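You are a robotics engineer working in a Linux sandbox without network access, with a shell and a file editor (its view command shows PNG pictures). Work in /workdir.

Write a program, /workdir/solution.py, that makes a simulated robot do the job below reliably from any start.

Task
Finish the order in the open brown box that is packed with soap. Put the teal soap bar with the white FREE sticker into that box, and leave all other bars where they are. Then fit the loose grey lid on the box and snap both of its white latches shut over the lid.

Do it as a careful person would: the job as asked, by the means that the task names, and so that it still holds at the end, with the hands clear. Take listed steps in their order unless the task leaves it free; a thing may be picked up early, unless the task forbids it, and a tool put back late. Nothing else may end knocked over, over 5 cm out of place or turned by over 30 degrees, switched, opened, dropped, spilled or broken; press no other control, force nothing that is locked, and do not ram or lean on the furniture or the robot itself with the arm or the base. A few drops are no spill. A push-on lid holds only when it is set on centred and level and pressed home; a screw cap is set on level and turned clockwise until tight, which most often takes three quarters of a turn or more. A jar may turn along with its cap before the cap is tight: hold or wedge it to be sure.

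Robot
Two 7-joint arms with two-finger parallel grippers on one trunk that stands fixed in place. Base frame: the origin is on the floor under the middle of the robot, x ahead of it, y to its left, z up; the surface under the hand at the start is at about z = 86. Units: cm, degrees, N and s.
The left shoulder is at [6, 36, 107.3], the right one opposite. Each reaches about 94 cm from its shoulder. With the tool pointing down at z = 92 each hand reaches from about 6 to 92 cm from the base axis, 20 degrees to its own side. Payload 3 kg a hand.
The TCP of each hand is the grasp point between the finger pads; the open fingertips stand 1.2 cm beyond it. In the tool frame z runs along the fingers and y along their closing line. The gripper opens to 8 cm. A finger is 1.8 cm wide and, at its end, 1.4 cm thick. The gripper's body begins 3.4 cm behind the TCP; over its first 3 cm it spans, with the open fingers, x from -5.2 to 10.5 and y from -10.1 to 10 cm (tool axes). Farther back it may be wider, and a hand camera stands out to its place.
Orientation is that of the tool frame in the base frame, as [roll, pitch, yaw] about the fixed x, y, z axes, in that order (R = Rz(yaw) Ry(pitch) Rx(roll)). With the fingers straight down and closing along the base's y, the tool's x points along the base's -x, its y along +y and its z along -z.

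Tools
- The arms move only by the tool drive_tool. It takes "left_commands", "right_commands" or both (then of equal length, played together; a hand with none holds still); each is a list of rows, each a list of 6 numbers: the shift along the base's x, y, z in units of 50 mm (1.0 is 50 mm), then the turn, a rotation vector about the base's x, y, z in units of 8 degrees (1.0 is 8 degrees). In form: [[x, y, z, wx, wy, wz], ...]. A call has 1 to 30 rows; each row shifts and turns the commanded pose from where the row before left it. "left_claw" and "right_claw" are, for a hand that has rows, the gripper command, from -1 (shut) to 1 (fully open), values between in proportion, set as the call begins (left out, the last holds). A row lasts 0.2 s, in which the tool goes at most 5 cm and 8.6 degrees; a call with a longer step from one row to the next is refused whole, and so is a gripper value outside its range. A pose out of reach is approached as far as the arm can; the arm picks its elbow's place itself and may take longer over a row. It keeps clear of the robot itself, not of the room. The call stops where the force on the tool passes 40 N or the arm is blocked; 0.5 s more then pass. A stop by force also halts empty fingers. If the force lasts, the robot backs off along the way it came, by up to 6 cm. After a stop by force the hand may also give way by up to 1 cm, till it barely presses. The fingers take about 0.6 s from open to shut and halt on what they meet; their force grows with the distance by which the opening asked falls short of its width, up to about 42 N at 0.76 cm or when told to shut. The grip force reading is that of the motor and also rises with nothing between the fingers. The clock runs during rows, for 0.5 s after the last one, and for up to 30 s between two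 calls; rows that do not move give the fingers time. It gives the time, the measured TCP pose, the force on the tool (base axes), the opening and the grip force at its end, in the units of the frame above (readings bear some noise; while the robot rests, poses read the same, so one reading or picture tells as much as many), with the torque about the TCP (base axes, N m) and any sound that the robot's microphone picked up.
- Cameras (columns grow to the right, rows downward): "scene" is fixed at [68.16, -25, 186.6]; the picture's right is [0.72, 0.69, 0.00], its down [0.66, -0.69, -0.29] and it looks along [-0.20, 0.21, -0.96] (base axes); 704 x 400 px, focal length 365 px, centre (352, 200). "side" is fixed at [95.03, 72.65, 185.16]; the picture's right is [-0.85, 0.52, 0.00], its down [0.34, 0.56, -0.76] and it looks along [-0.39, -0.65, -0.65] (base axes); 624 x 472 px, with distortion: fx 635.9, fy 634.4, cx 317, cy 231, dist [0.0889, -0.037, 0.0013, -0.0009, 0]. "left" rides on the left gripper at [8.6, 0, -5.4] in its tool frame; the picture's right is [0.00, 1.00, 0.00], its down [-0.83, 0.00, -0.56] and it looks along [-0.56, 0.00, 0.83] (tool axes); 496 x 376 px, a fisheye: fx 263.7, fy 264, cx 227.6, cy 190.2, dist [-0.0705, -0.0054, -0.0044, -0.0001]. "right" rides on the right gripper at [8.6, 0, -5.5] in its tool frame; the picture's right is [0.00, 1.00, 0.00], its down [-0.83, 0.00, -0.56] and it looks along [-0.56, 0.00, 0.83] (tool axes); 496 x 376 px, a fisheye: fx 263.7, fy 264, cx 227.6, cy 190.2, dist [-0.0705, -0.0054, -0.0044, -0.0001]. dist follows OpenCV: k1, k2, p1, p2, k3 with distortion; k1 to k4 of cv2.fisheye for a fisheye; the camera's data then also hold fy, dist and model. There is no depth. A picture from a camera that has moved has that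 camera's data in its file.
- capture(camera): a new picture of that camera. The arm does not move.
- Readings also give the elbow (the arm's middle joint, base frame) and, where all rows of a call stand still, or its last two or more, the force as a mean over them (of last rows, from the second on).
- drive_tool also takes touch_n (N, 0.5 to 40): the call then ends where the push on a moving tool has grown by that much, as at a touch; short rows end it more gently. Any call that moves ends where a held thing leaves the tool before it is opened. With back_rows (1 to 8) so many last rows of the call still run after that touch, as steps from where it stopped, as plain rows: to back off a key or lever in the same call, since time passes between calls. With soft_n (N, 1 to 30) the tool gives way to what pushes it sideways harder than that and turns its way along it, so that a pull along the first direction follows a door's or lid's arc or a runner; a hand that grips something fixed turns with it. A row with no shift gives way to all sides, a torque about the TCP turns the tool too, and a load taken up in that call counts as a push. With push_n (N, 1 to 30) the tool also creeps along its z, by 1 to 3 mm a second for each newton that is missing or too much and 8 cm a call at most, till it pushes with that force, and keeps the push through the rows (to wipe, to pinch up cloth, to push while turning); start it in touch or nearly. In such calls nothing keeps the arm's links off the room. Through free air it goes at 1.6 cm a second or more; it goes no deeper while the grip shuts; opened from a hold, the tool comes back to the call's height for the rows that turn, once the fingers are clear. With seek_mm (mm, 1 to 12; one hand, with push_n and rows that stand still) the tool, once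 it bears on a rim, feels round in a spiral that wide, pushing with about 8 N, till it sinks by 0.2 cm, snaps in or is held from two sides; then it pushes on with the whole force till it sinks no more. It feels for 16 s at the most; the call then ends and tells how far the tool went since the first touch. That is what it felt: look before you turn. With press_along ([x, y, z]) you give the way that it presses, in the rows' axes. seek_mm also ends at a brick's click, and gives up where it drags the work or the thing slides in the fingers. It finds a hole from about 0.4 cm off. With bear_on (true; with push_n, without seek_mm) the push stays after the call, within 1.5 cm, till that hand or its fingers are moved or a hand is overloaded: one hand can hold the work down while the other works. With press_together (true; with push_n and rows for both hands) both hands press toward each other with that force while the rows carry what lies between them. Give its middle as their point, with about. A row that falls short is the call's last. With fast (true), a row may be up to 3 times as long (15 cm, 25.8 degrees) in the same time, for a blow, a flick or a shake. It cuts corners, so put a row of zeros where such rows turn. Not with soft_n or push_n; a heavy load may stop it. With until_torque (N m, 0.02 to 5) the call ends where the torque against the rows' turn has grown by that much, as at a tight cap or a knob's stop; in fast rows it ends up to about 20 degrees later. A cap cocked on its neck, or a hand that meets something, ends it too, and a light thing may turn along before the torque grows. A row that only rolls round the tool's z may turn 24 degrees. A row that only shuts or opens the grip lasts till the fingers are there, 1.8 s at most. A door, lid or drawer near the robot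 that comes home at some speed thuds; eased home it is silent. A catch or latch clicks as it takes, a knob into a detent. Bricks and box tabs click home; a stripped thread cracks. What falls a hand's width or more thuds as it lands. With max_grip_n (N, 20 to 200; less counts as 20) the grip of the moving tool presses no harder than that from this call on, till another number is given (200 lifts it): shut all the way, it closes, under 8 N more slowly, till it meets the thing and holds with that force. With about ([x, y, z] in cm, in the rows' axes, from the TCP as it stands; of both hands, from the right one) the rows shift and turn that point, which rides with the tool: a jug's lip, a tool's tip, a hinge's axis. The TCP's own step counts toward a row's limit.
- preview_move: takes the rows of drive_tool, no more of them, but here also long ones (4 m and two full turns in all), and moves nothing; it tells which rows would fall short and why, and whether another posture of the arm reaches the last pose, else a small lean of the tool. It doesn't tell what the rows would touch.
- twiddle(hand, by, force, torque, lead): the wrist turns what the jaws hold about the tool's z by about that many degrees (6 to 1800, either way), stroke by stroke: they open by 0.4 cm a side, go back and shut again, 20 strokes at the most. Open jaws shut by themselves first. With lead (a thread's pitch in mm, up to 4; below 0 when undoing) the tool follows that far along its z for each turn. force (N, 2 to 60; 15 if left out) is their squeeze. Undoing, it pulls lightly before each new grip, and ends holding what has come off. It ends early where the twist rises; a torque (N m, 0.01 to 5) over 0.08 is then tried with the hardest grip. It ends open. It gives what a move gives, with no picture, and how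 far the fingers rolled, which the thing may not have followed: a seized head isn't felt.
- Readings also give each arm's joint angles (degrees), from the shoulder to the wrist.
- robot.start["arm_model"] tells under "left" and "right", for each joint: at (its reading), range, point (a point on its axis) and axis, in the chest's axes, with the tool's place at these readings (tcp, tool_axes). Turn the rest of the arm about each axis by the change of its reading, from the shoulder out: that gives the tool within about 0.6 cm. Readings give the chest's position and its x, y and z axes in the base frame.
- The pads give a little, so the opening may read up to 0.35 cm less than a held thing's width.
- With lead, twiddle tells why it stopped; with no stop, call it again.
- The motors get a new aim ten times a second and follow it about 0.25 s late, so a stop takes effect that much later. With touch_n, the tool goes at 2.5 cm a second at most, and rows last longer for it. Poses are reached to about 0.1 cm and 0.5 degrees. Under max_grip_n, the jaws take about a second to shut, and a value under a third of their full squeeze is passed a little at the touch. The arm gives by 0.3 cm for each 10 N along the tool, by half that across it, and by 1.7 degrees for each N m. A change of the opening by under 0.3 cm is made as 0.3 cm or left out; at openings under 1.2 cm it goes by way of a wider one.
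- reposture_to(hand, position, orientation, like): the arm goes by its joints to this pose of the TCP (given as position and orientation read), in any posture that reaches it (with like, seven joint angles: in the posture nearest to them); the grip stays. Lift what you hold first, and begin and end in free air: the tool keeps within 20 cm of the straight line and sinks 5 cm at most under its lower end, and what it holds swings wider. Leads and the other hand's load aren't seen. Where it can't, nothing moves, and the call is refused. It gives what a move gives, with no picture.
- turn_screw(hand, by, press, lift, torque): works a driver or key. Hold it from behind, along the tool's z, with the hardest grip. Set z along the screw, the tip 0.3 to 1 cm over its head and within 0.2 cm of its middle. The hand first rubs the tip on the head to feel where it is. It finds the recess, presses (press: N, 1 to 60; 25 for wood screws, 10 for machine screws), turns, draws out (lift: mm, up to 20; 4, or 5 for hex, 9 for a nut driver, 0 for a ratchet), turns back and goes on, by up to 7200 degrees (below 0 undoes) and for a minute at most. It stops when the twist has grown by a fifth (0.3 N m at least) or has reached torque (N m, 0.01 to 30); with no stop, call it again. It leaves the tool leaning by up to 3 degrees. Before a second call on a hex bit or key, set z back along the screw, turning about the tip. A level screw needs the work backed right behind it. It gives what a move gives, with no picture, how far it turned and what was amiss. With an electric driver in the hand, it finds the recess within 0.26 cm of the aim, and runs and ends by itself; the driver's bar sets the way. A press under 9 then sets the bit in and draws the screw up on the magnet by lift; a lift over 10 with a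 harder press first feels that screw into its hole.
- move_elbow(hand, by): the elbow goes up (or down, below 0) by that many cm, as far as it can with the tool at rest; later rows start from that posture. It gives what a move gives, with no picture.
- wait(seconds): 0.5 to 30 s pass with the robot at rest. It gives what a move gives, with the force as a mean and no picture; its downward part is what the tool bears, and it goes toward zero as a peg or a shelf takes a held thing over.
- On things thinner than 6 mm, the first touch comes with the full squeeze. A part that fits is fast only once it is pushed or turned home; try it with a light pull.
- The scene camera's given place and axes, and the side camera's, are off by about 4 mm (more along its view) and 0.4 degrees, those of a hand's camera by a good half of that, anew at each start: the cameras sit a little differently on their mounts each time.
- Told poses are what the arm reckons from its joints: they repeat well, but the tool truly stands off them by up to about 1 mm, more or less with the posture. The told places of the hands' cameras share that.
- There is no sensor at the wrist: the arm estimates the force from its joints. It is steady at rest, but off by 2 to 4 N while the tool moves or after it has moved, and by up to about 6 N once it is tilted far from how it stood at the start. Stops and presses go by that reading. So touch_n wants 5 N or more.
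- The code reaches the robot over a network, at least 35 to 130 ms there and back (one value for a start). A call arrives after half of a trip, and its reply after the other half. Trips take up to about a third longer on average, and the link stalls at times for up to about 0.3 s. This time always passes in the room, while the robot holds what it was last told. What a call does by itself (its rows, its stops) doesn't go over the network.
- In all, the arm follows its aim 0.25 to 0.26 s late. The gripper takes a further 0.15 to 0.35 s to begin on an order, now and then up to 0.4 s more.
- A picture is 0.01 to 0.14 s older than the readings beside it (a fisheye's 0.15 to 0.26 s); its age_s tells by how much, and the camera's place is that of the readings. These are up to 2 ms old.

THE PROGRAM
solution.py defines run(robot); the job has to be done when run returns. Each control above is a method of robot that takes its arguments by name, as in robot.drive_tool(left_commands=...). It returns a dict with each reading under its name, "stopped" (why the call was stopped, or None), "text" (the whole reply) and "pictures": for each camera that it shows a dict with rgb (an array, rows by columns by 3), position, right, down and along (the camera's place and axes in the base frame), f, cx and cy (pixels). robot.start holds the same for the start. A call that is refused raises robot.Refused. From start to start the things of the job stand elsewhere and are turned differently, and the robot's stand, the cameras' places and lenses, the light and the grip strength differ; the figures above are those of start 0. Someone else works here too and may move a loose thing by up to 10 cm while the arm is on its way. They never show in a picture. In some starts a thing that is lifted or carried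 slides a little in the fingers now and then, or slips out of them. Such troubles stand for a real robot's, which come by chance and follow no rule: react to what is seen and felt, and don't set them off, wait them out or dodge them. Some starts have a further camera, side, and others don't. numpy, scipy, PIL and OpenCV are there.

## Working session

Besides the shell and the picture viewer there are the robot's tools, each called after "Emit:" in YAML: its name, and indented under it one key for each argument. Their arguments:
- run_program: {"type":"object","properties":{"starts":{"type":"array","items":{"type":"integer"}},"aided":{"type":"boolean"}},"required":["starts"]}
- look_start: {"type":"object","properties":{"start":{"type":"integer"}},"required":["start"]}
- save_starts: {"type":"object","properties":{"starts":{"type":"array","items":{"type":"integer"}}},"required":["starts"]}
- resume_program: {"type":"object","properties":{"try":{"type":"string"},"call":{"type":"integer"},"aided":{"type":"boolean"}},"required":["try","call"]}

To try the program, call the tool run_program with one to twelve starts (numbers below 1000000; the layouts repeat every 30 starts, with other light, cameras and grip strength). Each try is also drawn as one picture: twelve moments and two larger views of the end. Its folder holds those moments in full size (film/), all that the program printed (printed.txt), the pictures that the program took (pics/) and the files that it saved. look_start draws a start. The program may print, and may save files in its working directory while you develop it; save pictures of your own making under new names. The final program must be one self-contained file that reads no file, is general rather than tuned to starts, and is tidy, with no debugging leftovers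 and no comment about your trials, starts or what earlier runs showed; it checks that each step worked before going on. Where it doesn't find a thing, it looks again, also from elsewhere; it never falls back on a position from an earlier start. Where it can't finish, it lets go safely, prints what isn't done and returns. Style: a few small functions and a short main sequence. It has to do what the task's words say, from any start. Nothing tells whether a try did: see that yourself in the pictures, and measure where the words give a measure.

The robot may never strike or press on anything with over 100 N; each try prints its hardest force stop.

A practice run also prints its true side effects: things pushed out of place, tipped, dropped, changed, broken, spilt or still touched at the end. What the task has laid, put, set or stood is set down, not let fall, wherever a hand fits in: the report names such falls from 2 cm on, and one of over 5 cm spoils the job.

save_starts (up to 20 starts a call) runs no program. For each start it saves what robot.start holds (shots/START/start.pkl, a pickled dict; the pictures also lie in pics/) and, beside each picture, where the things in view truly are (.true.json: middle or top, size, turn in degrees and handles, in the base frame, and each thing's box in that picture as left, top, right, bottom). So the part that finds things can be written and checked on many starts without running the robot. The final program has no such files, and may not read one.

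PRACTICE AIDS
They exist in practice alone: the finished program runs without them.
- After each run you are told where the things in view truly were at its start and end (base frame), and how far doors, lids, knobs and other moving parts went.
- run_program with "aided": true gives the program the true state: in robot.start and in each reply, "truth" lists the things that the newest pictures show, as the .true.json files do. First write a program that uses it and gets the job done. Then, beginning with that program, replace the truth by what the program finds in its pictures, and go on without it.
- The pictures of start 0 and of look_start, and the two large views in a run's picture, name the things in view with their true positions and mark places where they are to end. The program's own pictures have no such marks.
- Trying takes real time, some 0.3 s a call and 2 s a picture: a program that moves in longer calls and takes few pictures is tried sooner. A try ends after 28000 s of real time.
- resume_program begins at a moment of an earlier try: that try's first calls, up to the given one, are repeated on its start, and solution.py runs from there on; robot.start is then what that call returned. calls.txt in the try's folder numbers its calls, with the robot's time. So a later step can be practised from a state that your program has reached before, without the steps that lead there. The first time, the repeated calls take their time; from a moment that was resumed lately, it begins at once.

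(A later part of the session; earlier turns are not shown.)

View /workdir/view/sc_a.jpg

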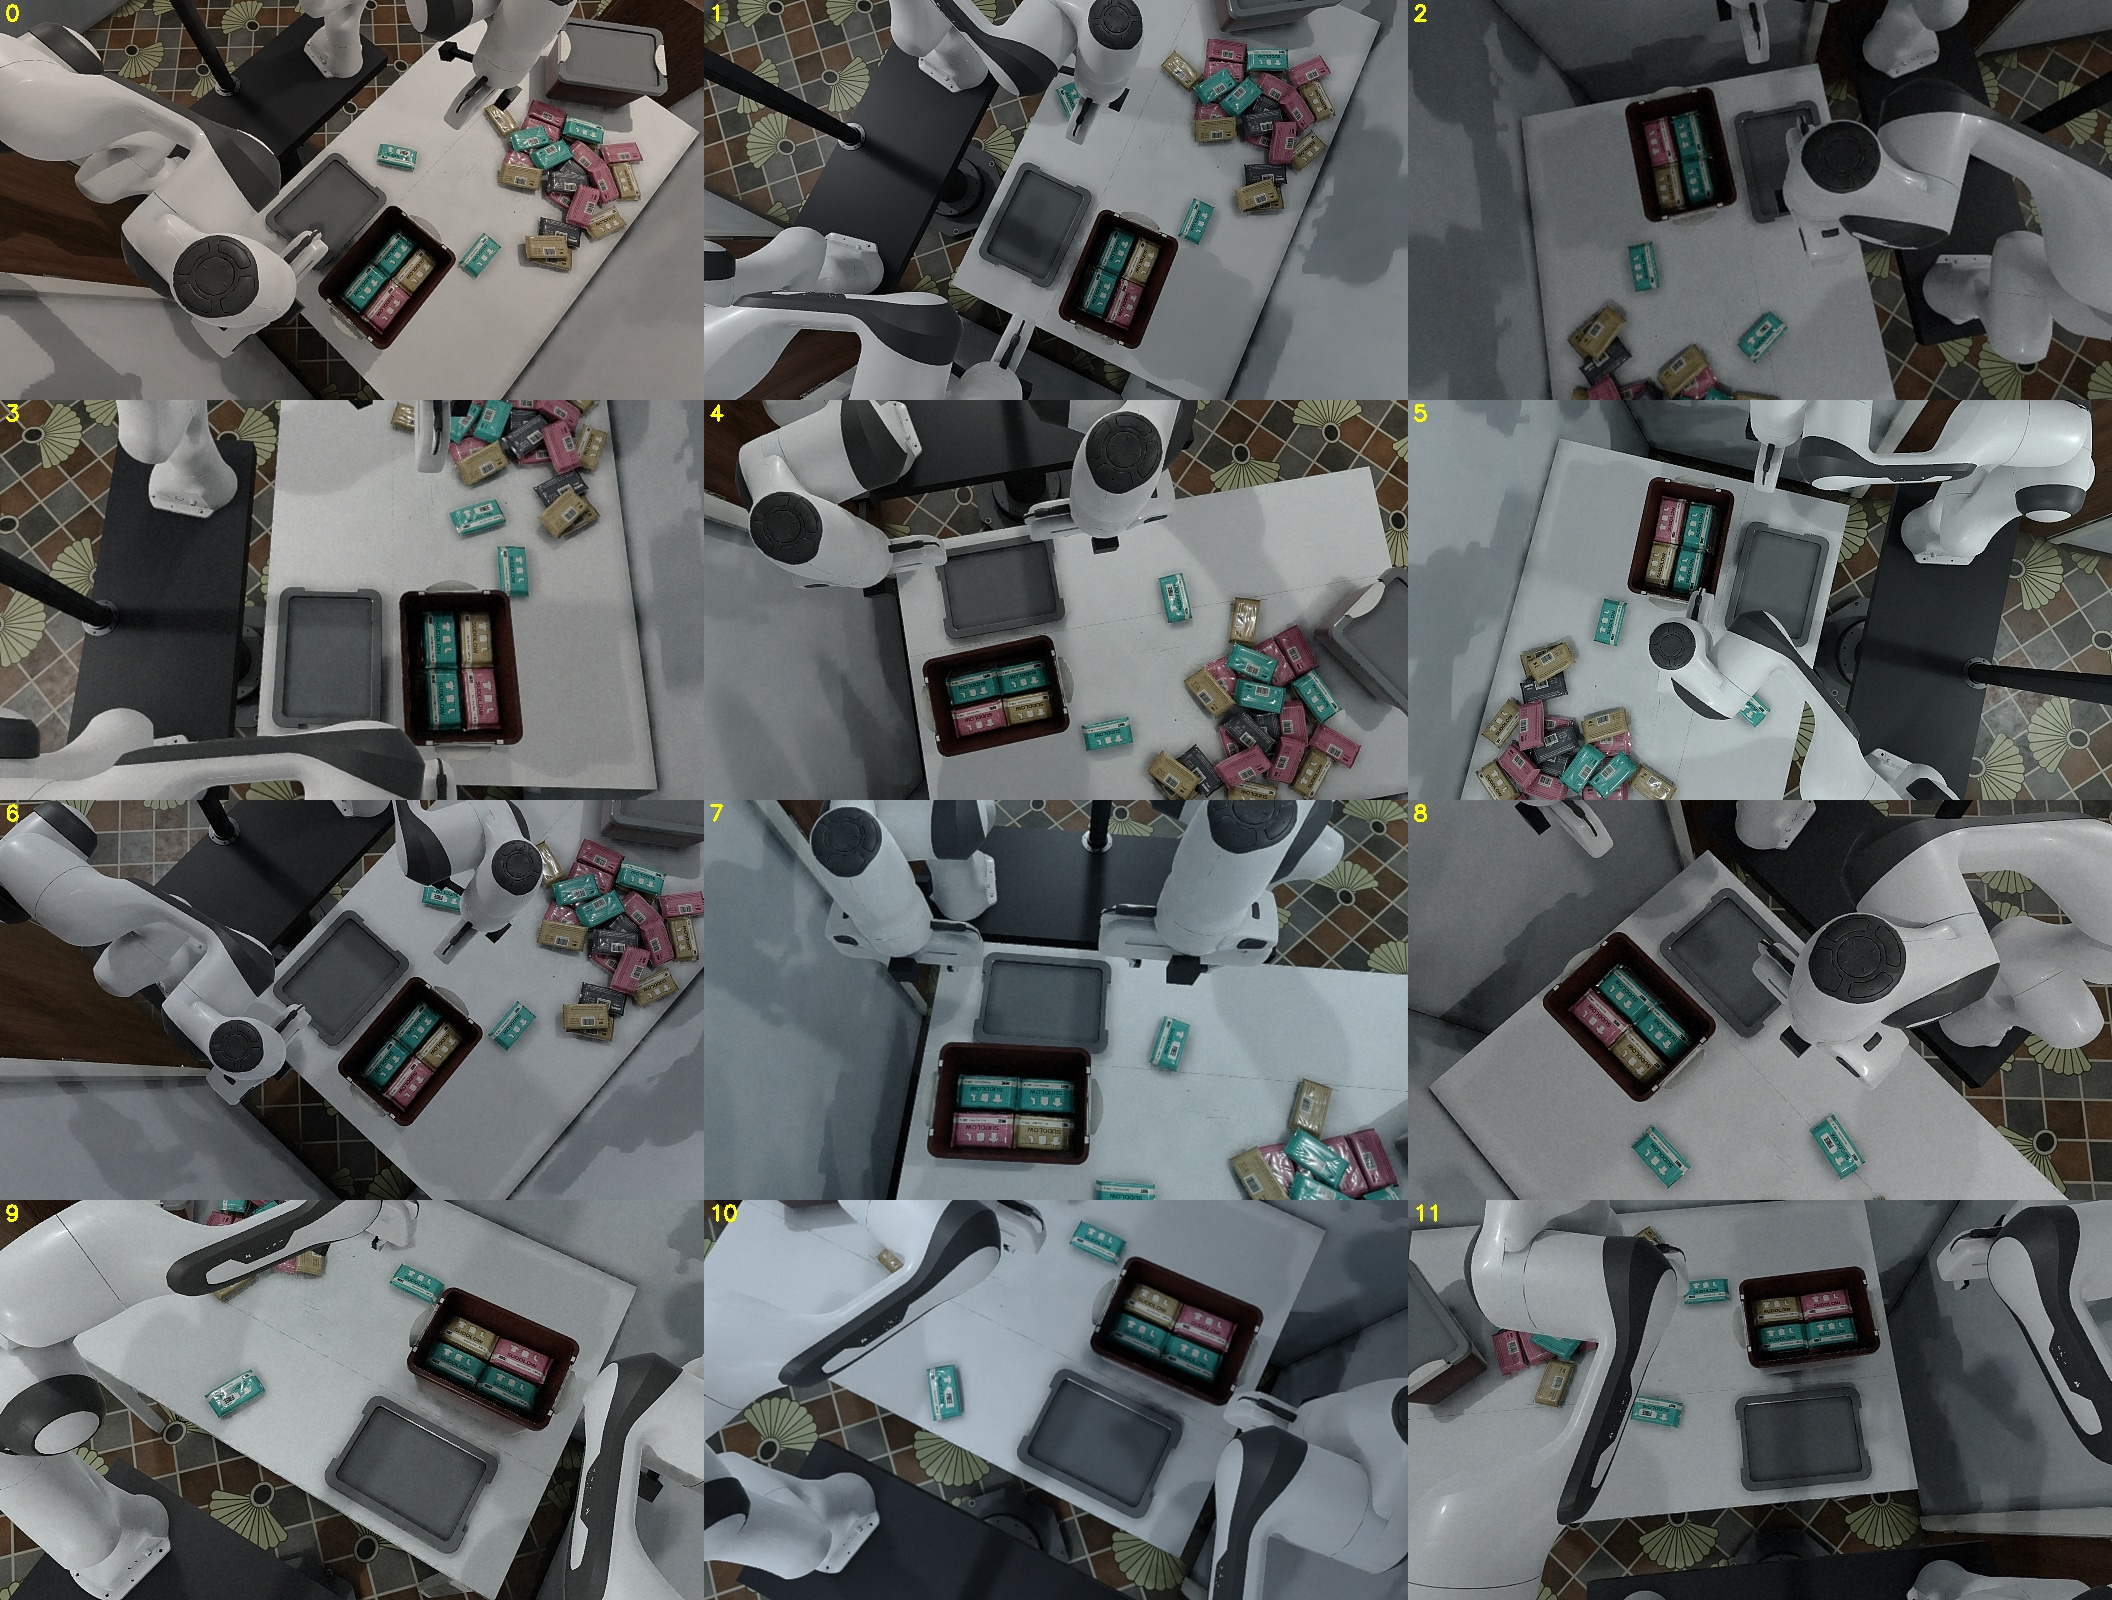

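View /workdir/view/s0_scene.png

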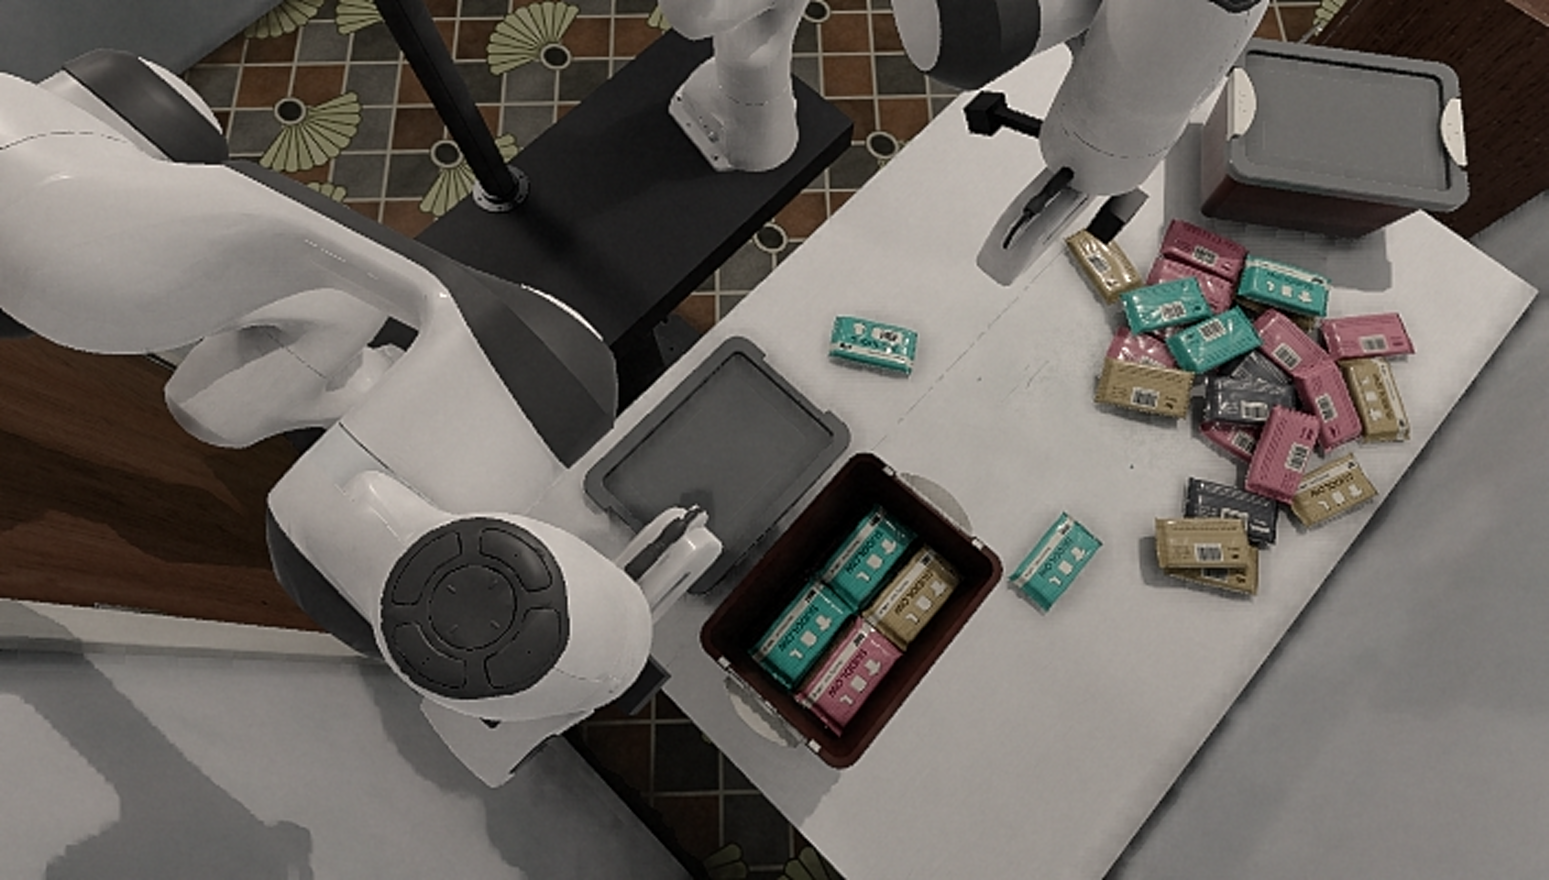

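View /workdir/view/sc_b.jpg

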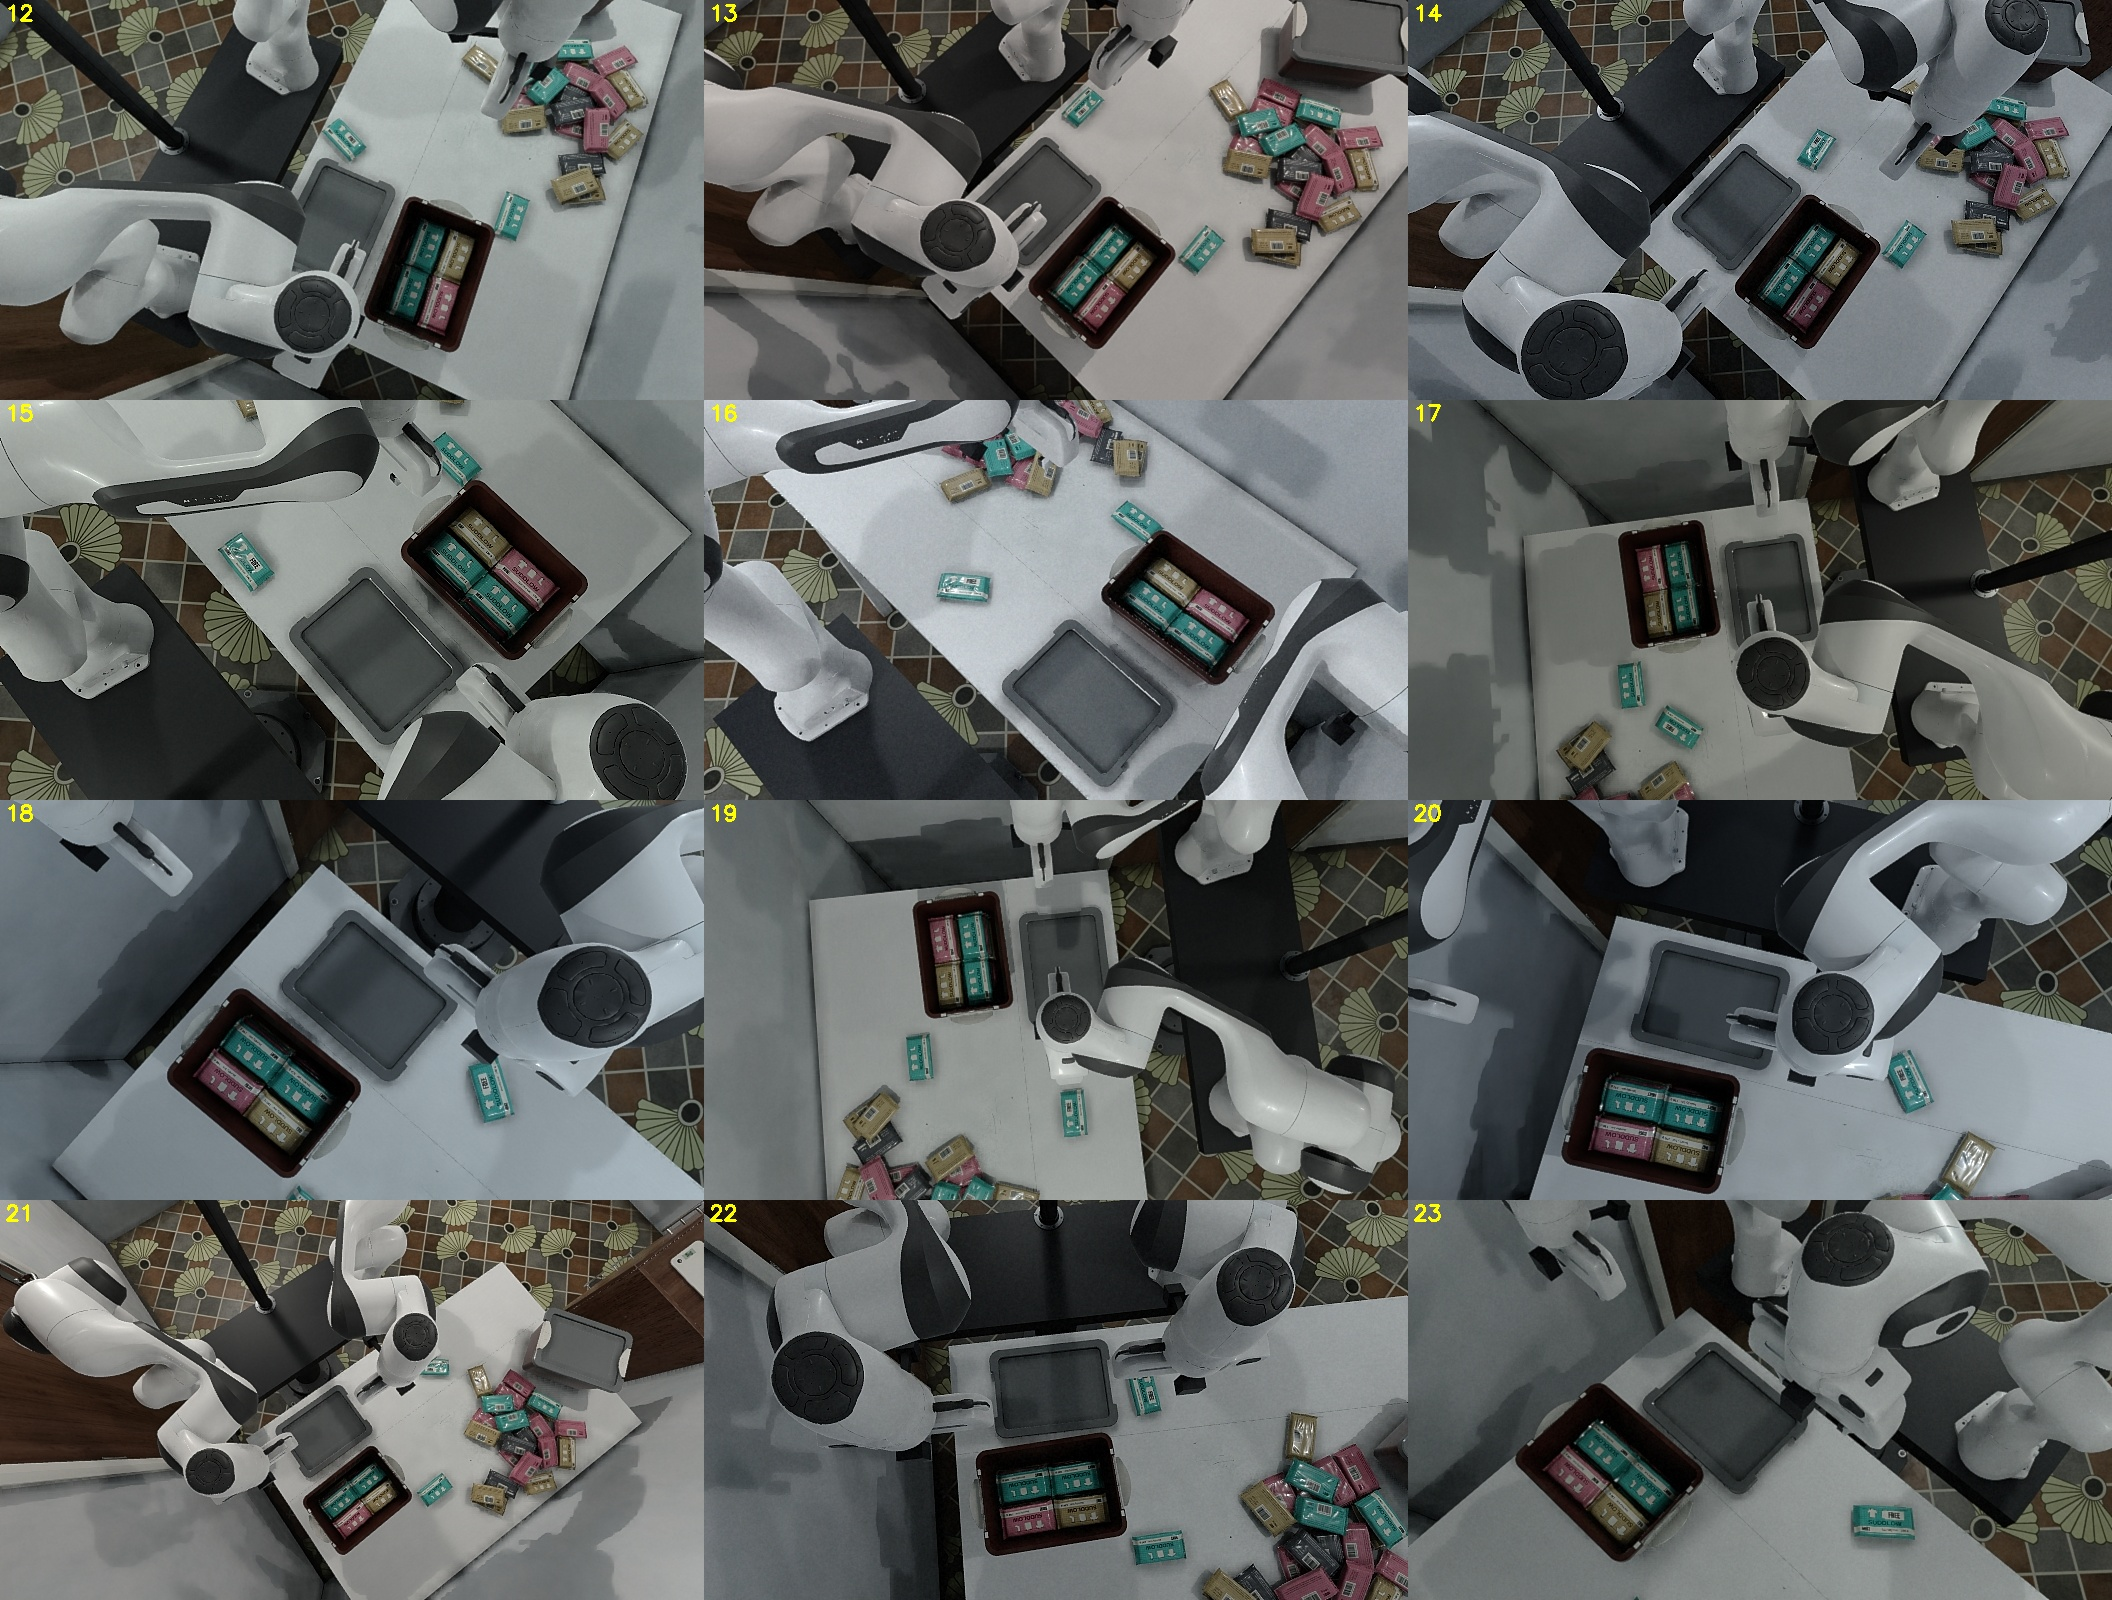

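View /workdir/view/sc_c.jpg

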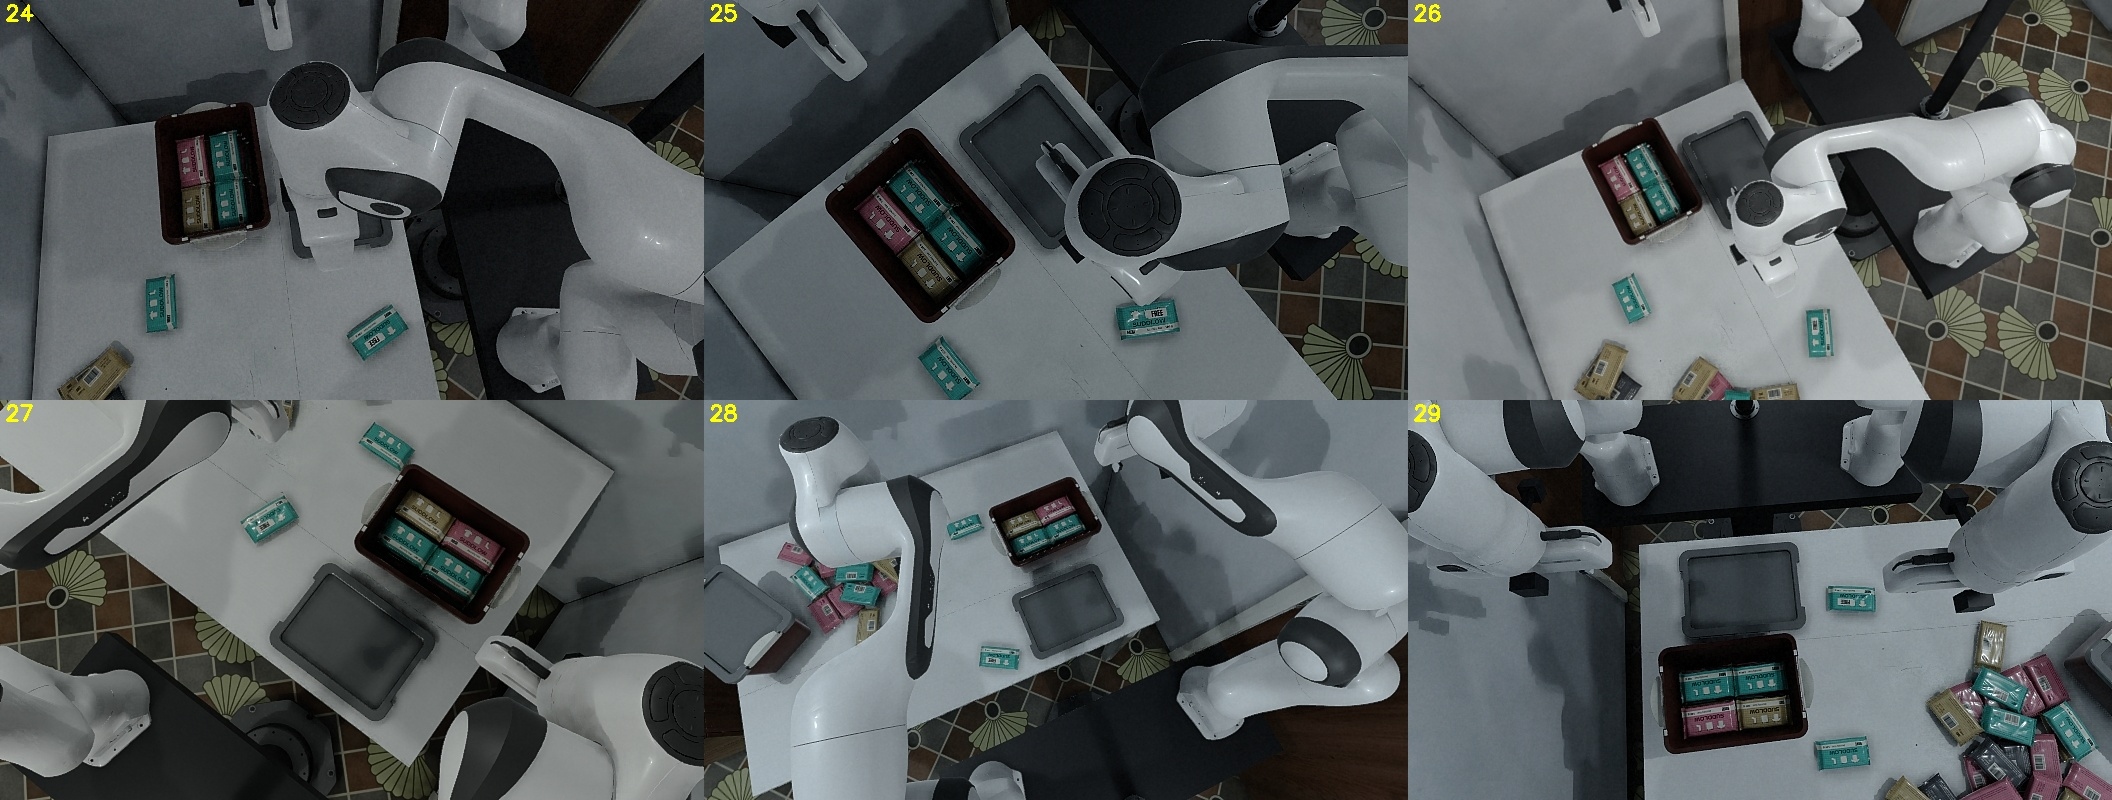

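View /workdir/view/s0_side.png

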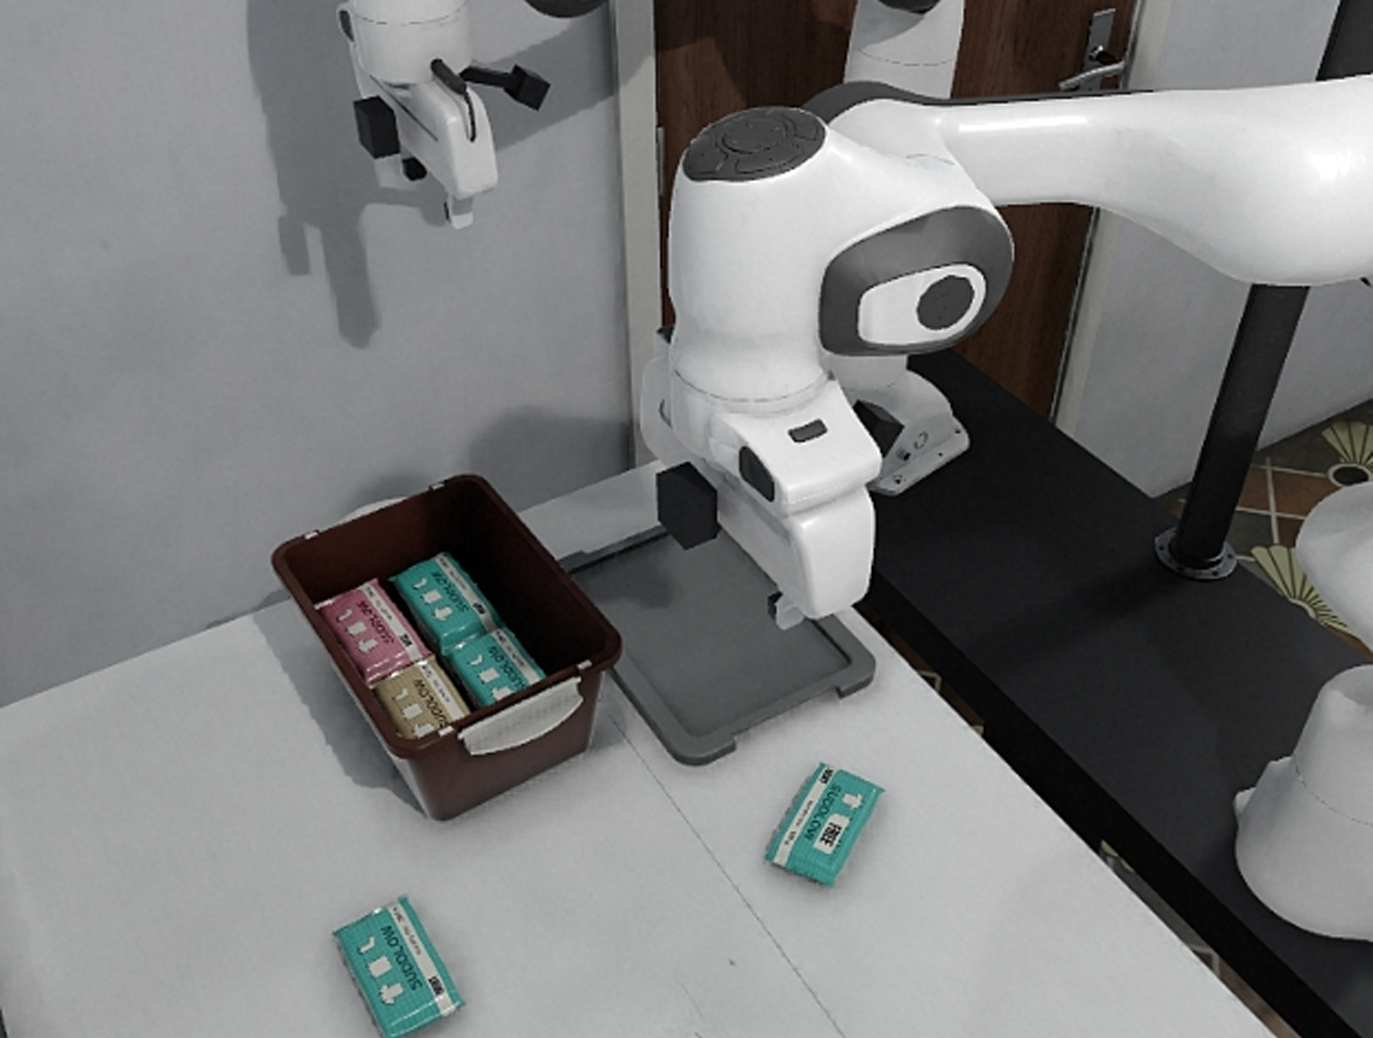

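```bash
cd /workdir; mkdir -p dev; cat > dev/base.py <<'E'
import numpy as np, cv2, pickle
from scipy.spatial.transform import Rotation as Rot

def down(yaw=0., pitch=0., roll=0.):
    return Rot.from_euler('z',yaw,degrees=True)*Rot.from_euler('y',pitch,degrees=True)*Rot.from_euler('x',roll,degrees=True)*Rot.from_euler('xyz',[180,0,180],degrees=True)

class Bot:
    def __init__(s, robot):
        s.r=robot; s.last=robot.start; s.n=0; s.log=[]
    def pose(s,h):
        return np.array(s.last[h+'_position']), Rot.from_euler('xyz',s.last[h+'_orientation'],degrees=True)
    def show(s,tag,hs):
        r=s.last
        for h in hs:
            print(tag,h,'t',r['clock'],r[h+'_position'],r[h+'_orientation'],'F',r[h+'_wrist_force'],'T',r[h+'_torque'],'op',r[h+'_opening'],r[h+'_grip_force'],'stop',r['stopped'], [l for l in r['text'].split('\n') if 'sound' in l or 'heard' in l])
    def move(s,tag='',step=4.0,turn=7.,claw=None,**kw):
        goals={h:kw.pop(h) for h in('left','right') if h in kw}
        d={}
        n=1
        for h,(p,R) in goals.items():
            p0,R0=s.pose(h)
            dp=np.array(p,float)-p0 if p is not None else np.zeros(3)
            dr=(R*R0.inv()).as_rotvec(degrees=True) if R is not None else np.zeros(3)
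            d[h]=(dp,dr); n=max(n,int(np.ceil(np.linalg.norm(dp)/step)),int(np.ceil(np.linalg.norm(dr)/turn)))
        n=min(n,30)
        a={h+'_commands':[[*map(float,dp/n/5),*map(float,dr/n/8)]]*n for h,(dp,dr) in d.items()}
        if claw is not None:
            for h in goals: a[h+'_claw']=claw
        s.last=s.r.drive_tool(**a,**kw); s.show(tag,goals); return s.last
    def rows(s,tag,hs,**kw):
        s.last=s.r.drive_tool(**kw); s.show(tag,hs); return s.last
    def snap(s,cam,name):
        r=s.r.capture(camera=cam); p=r['pictures'][cam]
        pickle.dump(dict(p,truth=r.get('truth')),open(name+'.pkl','wb'))
        return p
    def truth(s,name,r=None):
        for t in (r or s.last).get('truth',[]):
            if t['name']==name: return t
def cam_at(pos,R):
    return (np.array(pos,float)-R.apply([8.6,0,-5.4]),R)
E
cat > dev/e1.py <<'E'
def run(robot):
    b=Bot(robot)
    r=b.move('a',left=([50,25,112],down()),right=([46,-10,108],down()))
    print(r['text']); print(r.keys()); print(r['pictures'].keys())
    b.snap('right','lid_top'); b.snap('left','bar_top')
    b.move('b',right=([46,-25,96],down(-90+0)),left=([47.8,16,96],down(30)))
    b.snap('right','lid_end'); b.snap('left','bar_close')
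    b.move('c',right=([44,-22,108],down(0)),left=([60,25,110],down(0)))
    b.move('c',right=([44,-25,93],down(0)),left=([68,10,106],down(-90)))
    b.snap('right','lid_end2'); b.snap('left','latch1')
    b.move('c',right=([50,-30,125],down(0)),left=([68,9,98],down(-90,-20)))
    b.snap('left','latch2')
    b.move('c',left=([66,12,110],down(0)))
    b.move('c',left=([60,10,100],down(-30,-20)))
    b.snap('left','latch3'); b.snap('side','side'); b.snap('scene','scene')
E
cat dev/base.py dev/e1.py > solution.py
```

```text
(no output)
```

Emit:
run_program:
  starts: [0]
  aided: true

```text
start 0: the program ran to its end; ended at 21 s after 17 calls; force stops 0; side effects: none; picture: runs/003_start0/film.png
truly, at the start (base frame, cm): stickered soap bar middle [47.8, 16.0, 87.0], turned 30.0 degrees; storage box middle [68.7, -13.3, 93.0], turned -88.0 degrees; left box-one latch middle [68.1, 1.6, 98.2], turned to 170.0 degrees (shut 0.0, open 170.0); right box-one latch middle [69.2, -28.1, 98.2], turned to 170.0 degrees (shut 0.0, open 170.0); soap bar middle [66.6, -18.9, 93.6], turned -87.0 degrees; soap bar middle [66.0, -19.1, 91.5], turned -88.0 degrees; soap bar middle [73.8, -18.7, 93.7], turned -86.0 degrees; soap bar middle [65.6, -19.2, 89.4], turned -88.0 degrees; soap bar middle [73.5, -18.9, 91.6], turned -87.0 degrees; soap bar middle [66.2, -7.4, 93.6], turned -88.0 degrees; soap bar middle [65.2, -19.2, 87.3], turned -88.0 degrees; soap bar middle [73.1, -19.0, 89.5], turned -87.0 degrees; soap bar middle [73.4, -7.0, 93.7], turned -89.0 degrees; soap bar middle [65.5, -7.5, 91.5], turned -88.0 degrees; soap bar middle [78.1, 35.4, 88.4], turned -150.0 degrees; soap bar middle [72.6, -18.9, 87.4], turned -86.0 degrees
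truly, at the end (base frame, cm): stickered soap bar middle [47.8, 16.0, 87.0], turned 30.0 degrees; storage box middle [68.7, -13.3, 93.0], turned -88.0 degrees; left box-one latch middle [68.1, 1.6, 98.2], turned to 170.0 degrees (shut 0.0, open 170.0); right box-one latch middle [69.2, -28.1, 98.2], turned to 170.0 degrees (shut 0.0, open 170.0); soap bar middle [66.2, -7.4, 93.6], turned -88.0 degrees; soap bar middle [65.5, -7.5, 91.5], turned -88.0 degrees; soap bar middle [65.1, -7.6, 89.4], turned -88.0 degrees; soap bar middle [64.8, -7.6, 87.3], turned -88.0 degrees; soap bar middle [73.4, -7.0, 93.7], turned -89.0 degrees; soap bar middle [73.0, -7.2, 91.6], turned -89.0 degrees; soap bar middle [72.6, -7.2, 89.5], turned -90.0 degrees; soap bar middle [72.2, -7.3, 87.4], turned -89.0 degrees; soap bar middle [83.8, 9.7, 87.0], turned -89.0 degrees; box lid middle [44.0, -10.0, 86.7], turned -90.0 degrees; soap bar middle [66.6, -18.9, 93.6], turned -87.0 degrees; soap bar middle [66.0, -19.1, 91.5], turned -88.0 degrees
truly, parts that move: left box-one latch turns from 0 (shut) to 170 (open) degrees: 170 at the start, 170 to 170 on the way, 170 at the end; right box-one latch turns from 0 (shut) to 170 (open) degrees: 170 at the start, 170 to 170 on the way, 170 at the end
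0.03, 24.99, 112.0]
left_orientation: [180.0, 0.0, -180.0]
left_wrist_force: [1.5, 0.7, -0.2]
left_torque: [-0.05, 0.24, 0.0]
left_opening: 8.0
left_grip_force: 0.1
left_joint angles: [10.8, -18.2, 2.9, 130.9, 1.0, 67.3, 13.2]
left_elbow: [3.9, 35.99, 139.92]
right_position: [46.02, -10.02, 108.01]
right_orientation: [179.9, 0.0, 179.9]
right_wrist_force: [0.3, -0.1, -0.6]
right_torque: [0.24, -0.07, -0.07]
right_opening: 8.0
right_grip_force: 0.0
right_joint angles: [14.8, -13.1, 17.3, 131.2, 4.4, 61.3, 29.6]
right_elbow: [5.88, -33.51, 139.89]
left joints allow a turn about the tool's z of: [230.0, -110.0]
right joints allow a turn about the tool's z of: [90.0, -240.0]
chest position: [0.01, 0.0, 107.29]
chest axes: [[1.0, 0.0, 0.0], [0.0, 1.0, 0.0], [0.0, 0.0, 1.0]]
dict_keys(['stopped', 'text', 'clock', 'left_position', 'left_orientation', 'left_wrist_force', 'left_torque', 'left_opening', 'left_grip_force', 'left_joint angles', 'left_elbow', 'right_position', 'right_orientation', 'right_wrist_force', 'right_torque', 'right_opening', 'right_grip_force', 'right_joint angles', 'right_elbow', "left joints allow a turn about the tool's z of", "right joints allow a turn about the tool's z of", 'chest position', 'chest axes', 'truth', 'pictures'])
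dict_keys([])
b left t 6.2 [47.88, 16.04, 95.99] [-180.0, 0.0, -150.1] F [1.6, -0.3, 0.5] T [0.12, 0.25, -0.08] op 8.0 0.1 stop None []
b right t 6.2 [46.0, -24.94, 96.09] [-179.7, -0.2, 89.7] F [1.5, 1.6, 0.0] T [-0.07, 0.1, -0.08] op 8.0 0.1 stop None []
c left t 9.5 [60.0, 25.0, 110.07] [-179.9, -0.1, -179.6] F [0.1, 0.0, -0.6] T [-0.1, -0.04, 0.02] op 8.0 0.1 stop None []
c right t 9.5 [44.04, -22.01, 108.0] [179.7, 0.3, -179.5] F [1.3, 0.8, -2.0] T [0.05, 0.09, -0.26] op 8.0 0.1 stop None []
c left t 13.4 [68.0, 10.05, 106.01] [-180.0, 0.1, 89.9] F [0.9, 0.8, -0.4] T [-0.1, 0.12, 0.01] op 8.0 0.1 stop None []
c right t 13.4 [44.03, -24.98, 93.05] [-180.0, -0.2, 179.8] F [1.6, 0.8, 0.4] T [0.04, 0.2, -0.06] op 8.0 0.1 stop None []
c left t 15.9 [67.99, 8.96, 97.99] [179.7, 20.0, 89.9] F [1.0, -0.2, -0.7] T [0.0, 0.2, 0.03] op 8.0 0.1 stop None []
c right t 15.9 [50.01, -30.03, 125.08] [179.9, 0.1, 179.9] F [0.9, 0.4, -1.9] T [0.07, 0.03, -0.18] op 8.0 0.1 stop None []
c left t 19.3 [66.09, 12.13, 110.05] [-179.9, -0.1, -179.8] F [-0.1, 0.3, -0.5] T [0.02, -0.06, 0.09] op 8.0 0.0 stop None []
c left t 21.1 [59.89, 9.99, 100.09] [179.8, 20.3, 149.7] F [1.5, 1.2, 0.3] T [-0.11, 0.27, -0.1] op 8.0 0.0 stop None []
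```

```bash
cd /workdir; ls runs/003_start0 runs/003_start0/pics; cat > dev/sheet.py <<'E'
import sys,pickle,cv2,numpy as np
out=sys.argv[1]; sc=float(sys.argv[2]); cols=int(sys.argv[3]); ims=[]
for f in sys.argv[4:]:
    im=pickle.load(open(f,'rb'))['rgb'][:,:,::-1].copy() if f.endswith('pkl') else cv2.imread(f)
    im=cv2.resize(im,None,fx=sc,fy=sc,interpolation=cv2.INTER_CUBIC if sc>1 else cv2.INTER_AREA)
    cv2.putText(im,'/'.join(f.split('/')[-3:])[-34:],(5,14),0,0.45,(0,255,255),1); ims.append(im)
H=max(i.shape[0] for i in ims);W=max(i.shape[1] for i in ims)
ims=[cv2.copyMakeBorder(i,0,H-i.shape[0],0,W-i.shape[1],0) for i in ims]
while len(ims)%cols: ims.append(ims[0]*0)
cv2.imwrite(out,np.vstack([np.hstack(ims[k:k+cols]) for k in range(0,len(ims),cols)]))
E
R=runs/003_start0; python3 dev/sheet.py view/a.jpg 1.7 2 $R/lid_top.pkl $R/bar_top.pkl $R/lid_end.pkl $R/bar_close.pkl; python3 dev/sheet.py view/b.jpg 1.7 2 $R/lid_end2.pkl $R/latch1.pkl $R/latch2.pkl $R/latch3.pkl
```

```text
runs/003_start0:
bar_close.pkl
bar_top.pkl
calls.txt
film
film.png
latch1.pkl
latch2.pkl
latch3.pkl
lid_end.pkl
lid_end2.pkl
lid_top.pkl
pics
printed.txt
scene.pkl
side.pkl
solution.py

runs/003_start0/pics:
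000_left.json
000_left.png
000_right.json
000_right.png
000_scene.json
000_scene.png
000_side.json
000_side.png
002_right.json
002_right.png
003_left.json
003_left.png
006_right.json
006_right.png
007_left.json
007_left.png
011_right.json
011_right.png
012_left.json
012_left.png
014_left.json
014_left.png
018_left.json
018_left.png
019_side.json
019_side.png
020_scene.json
020_scene.png
```

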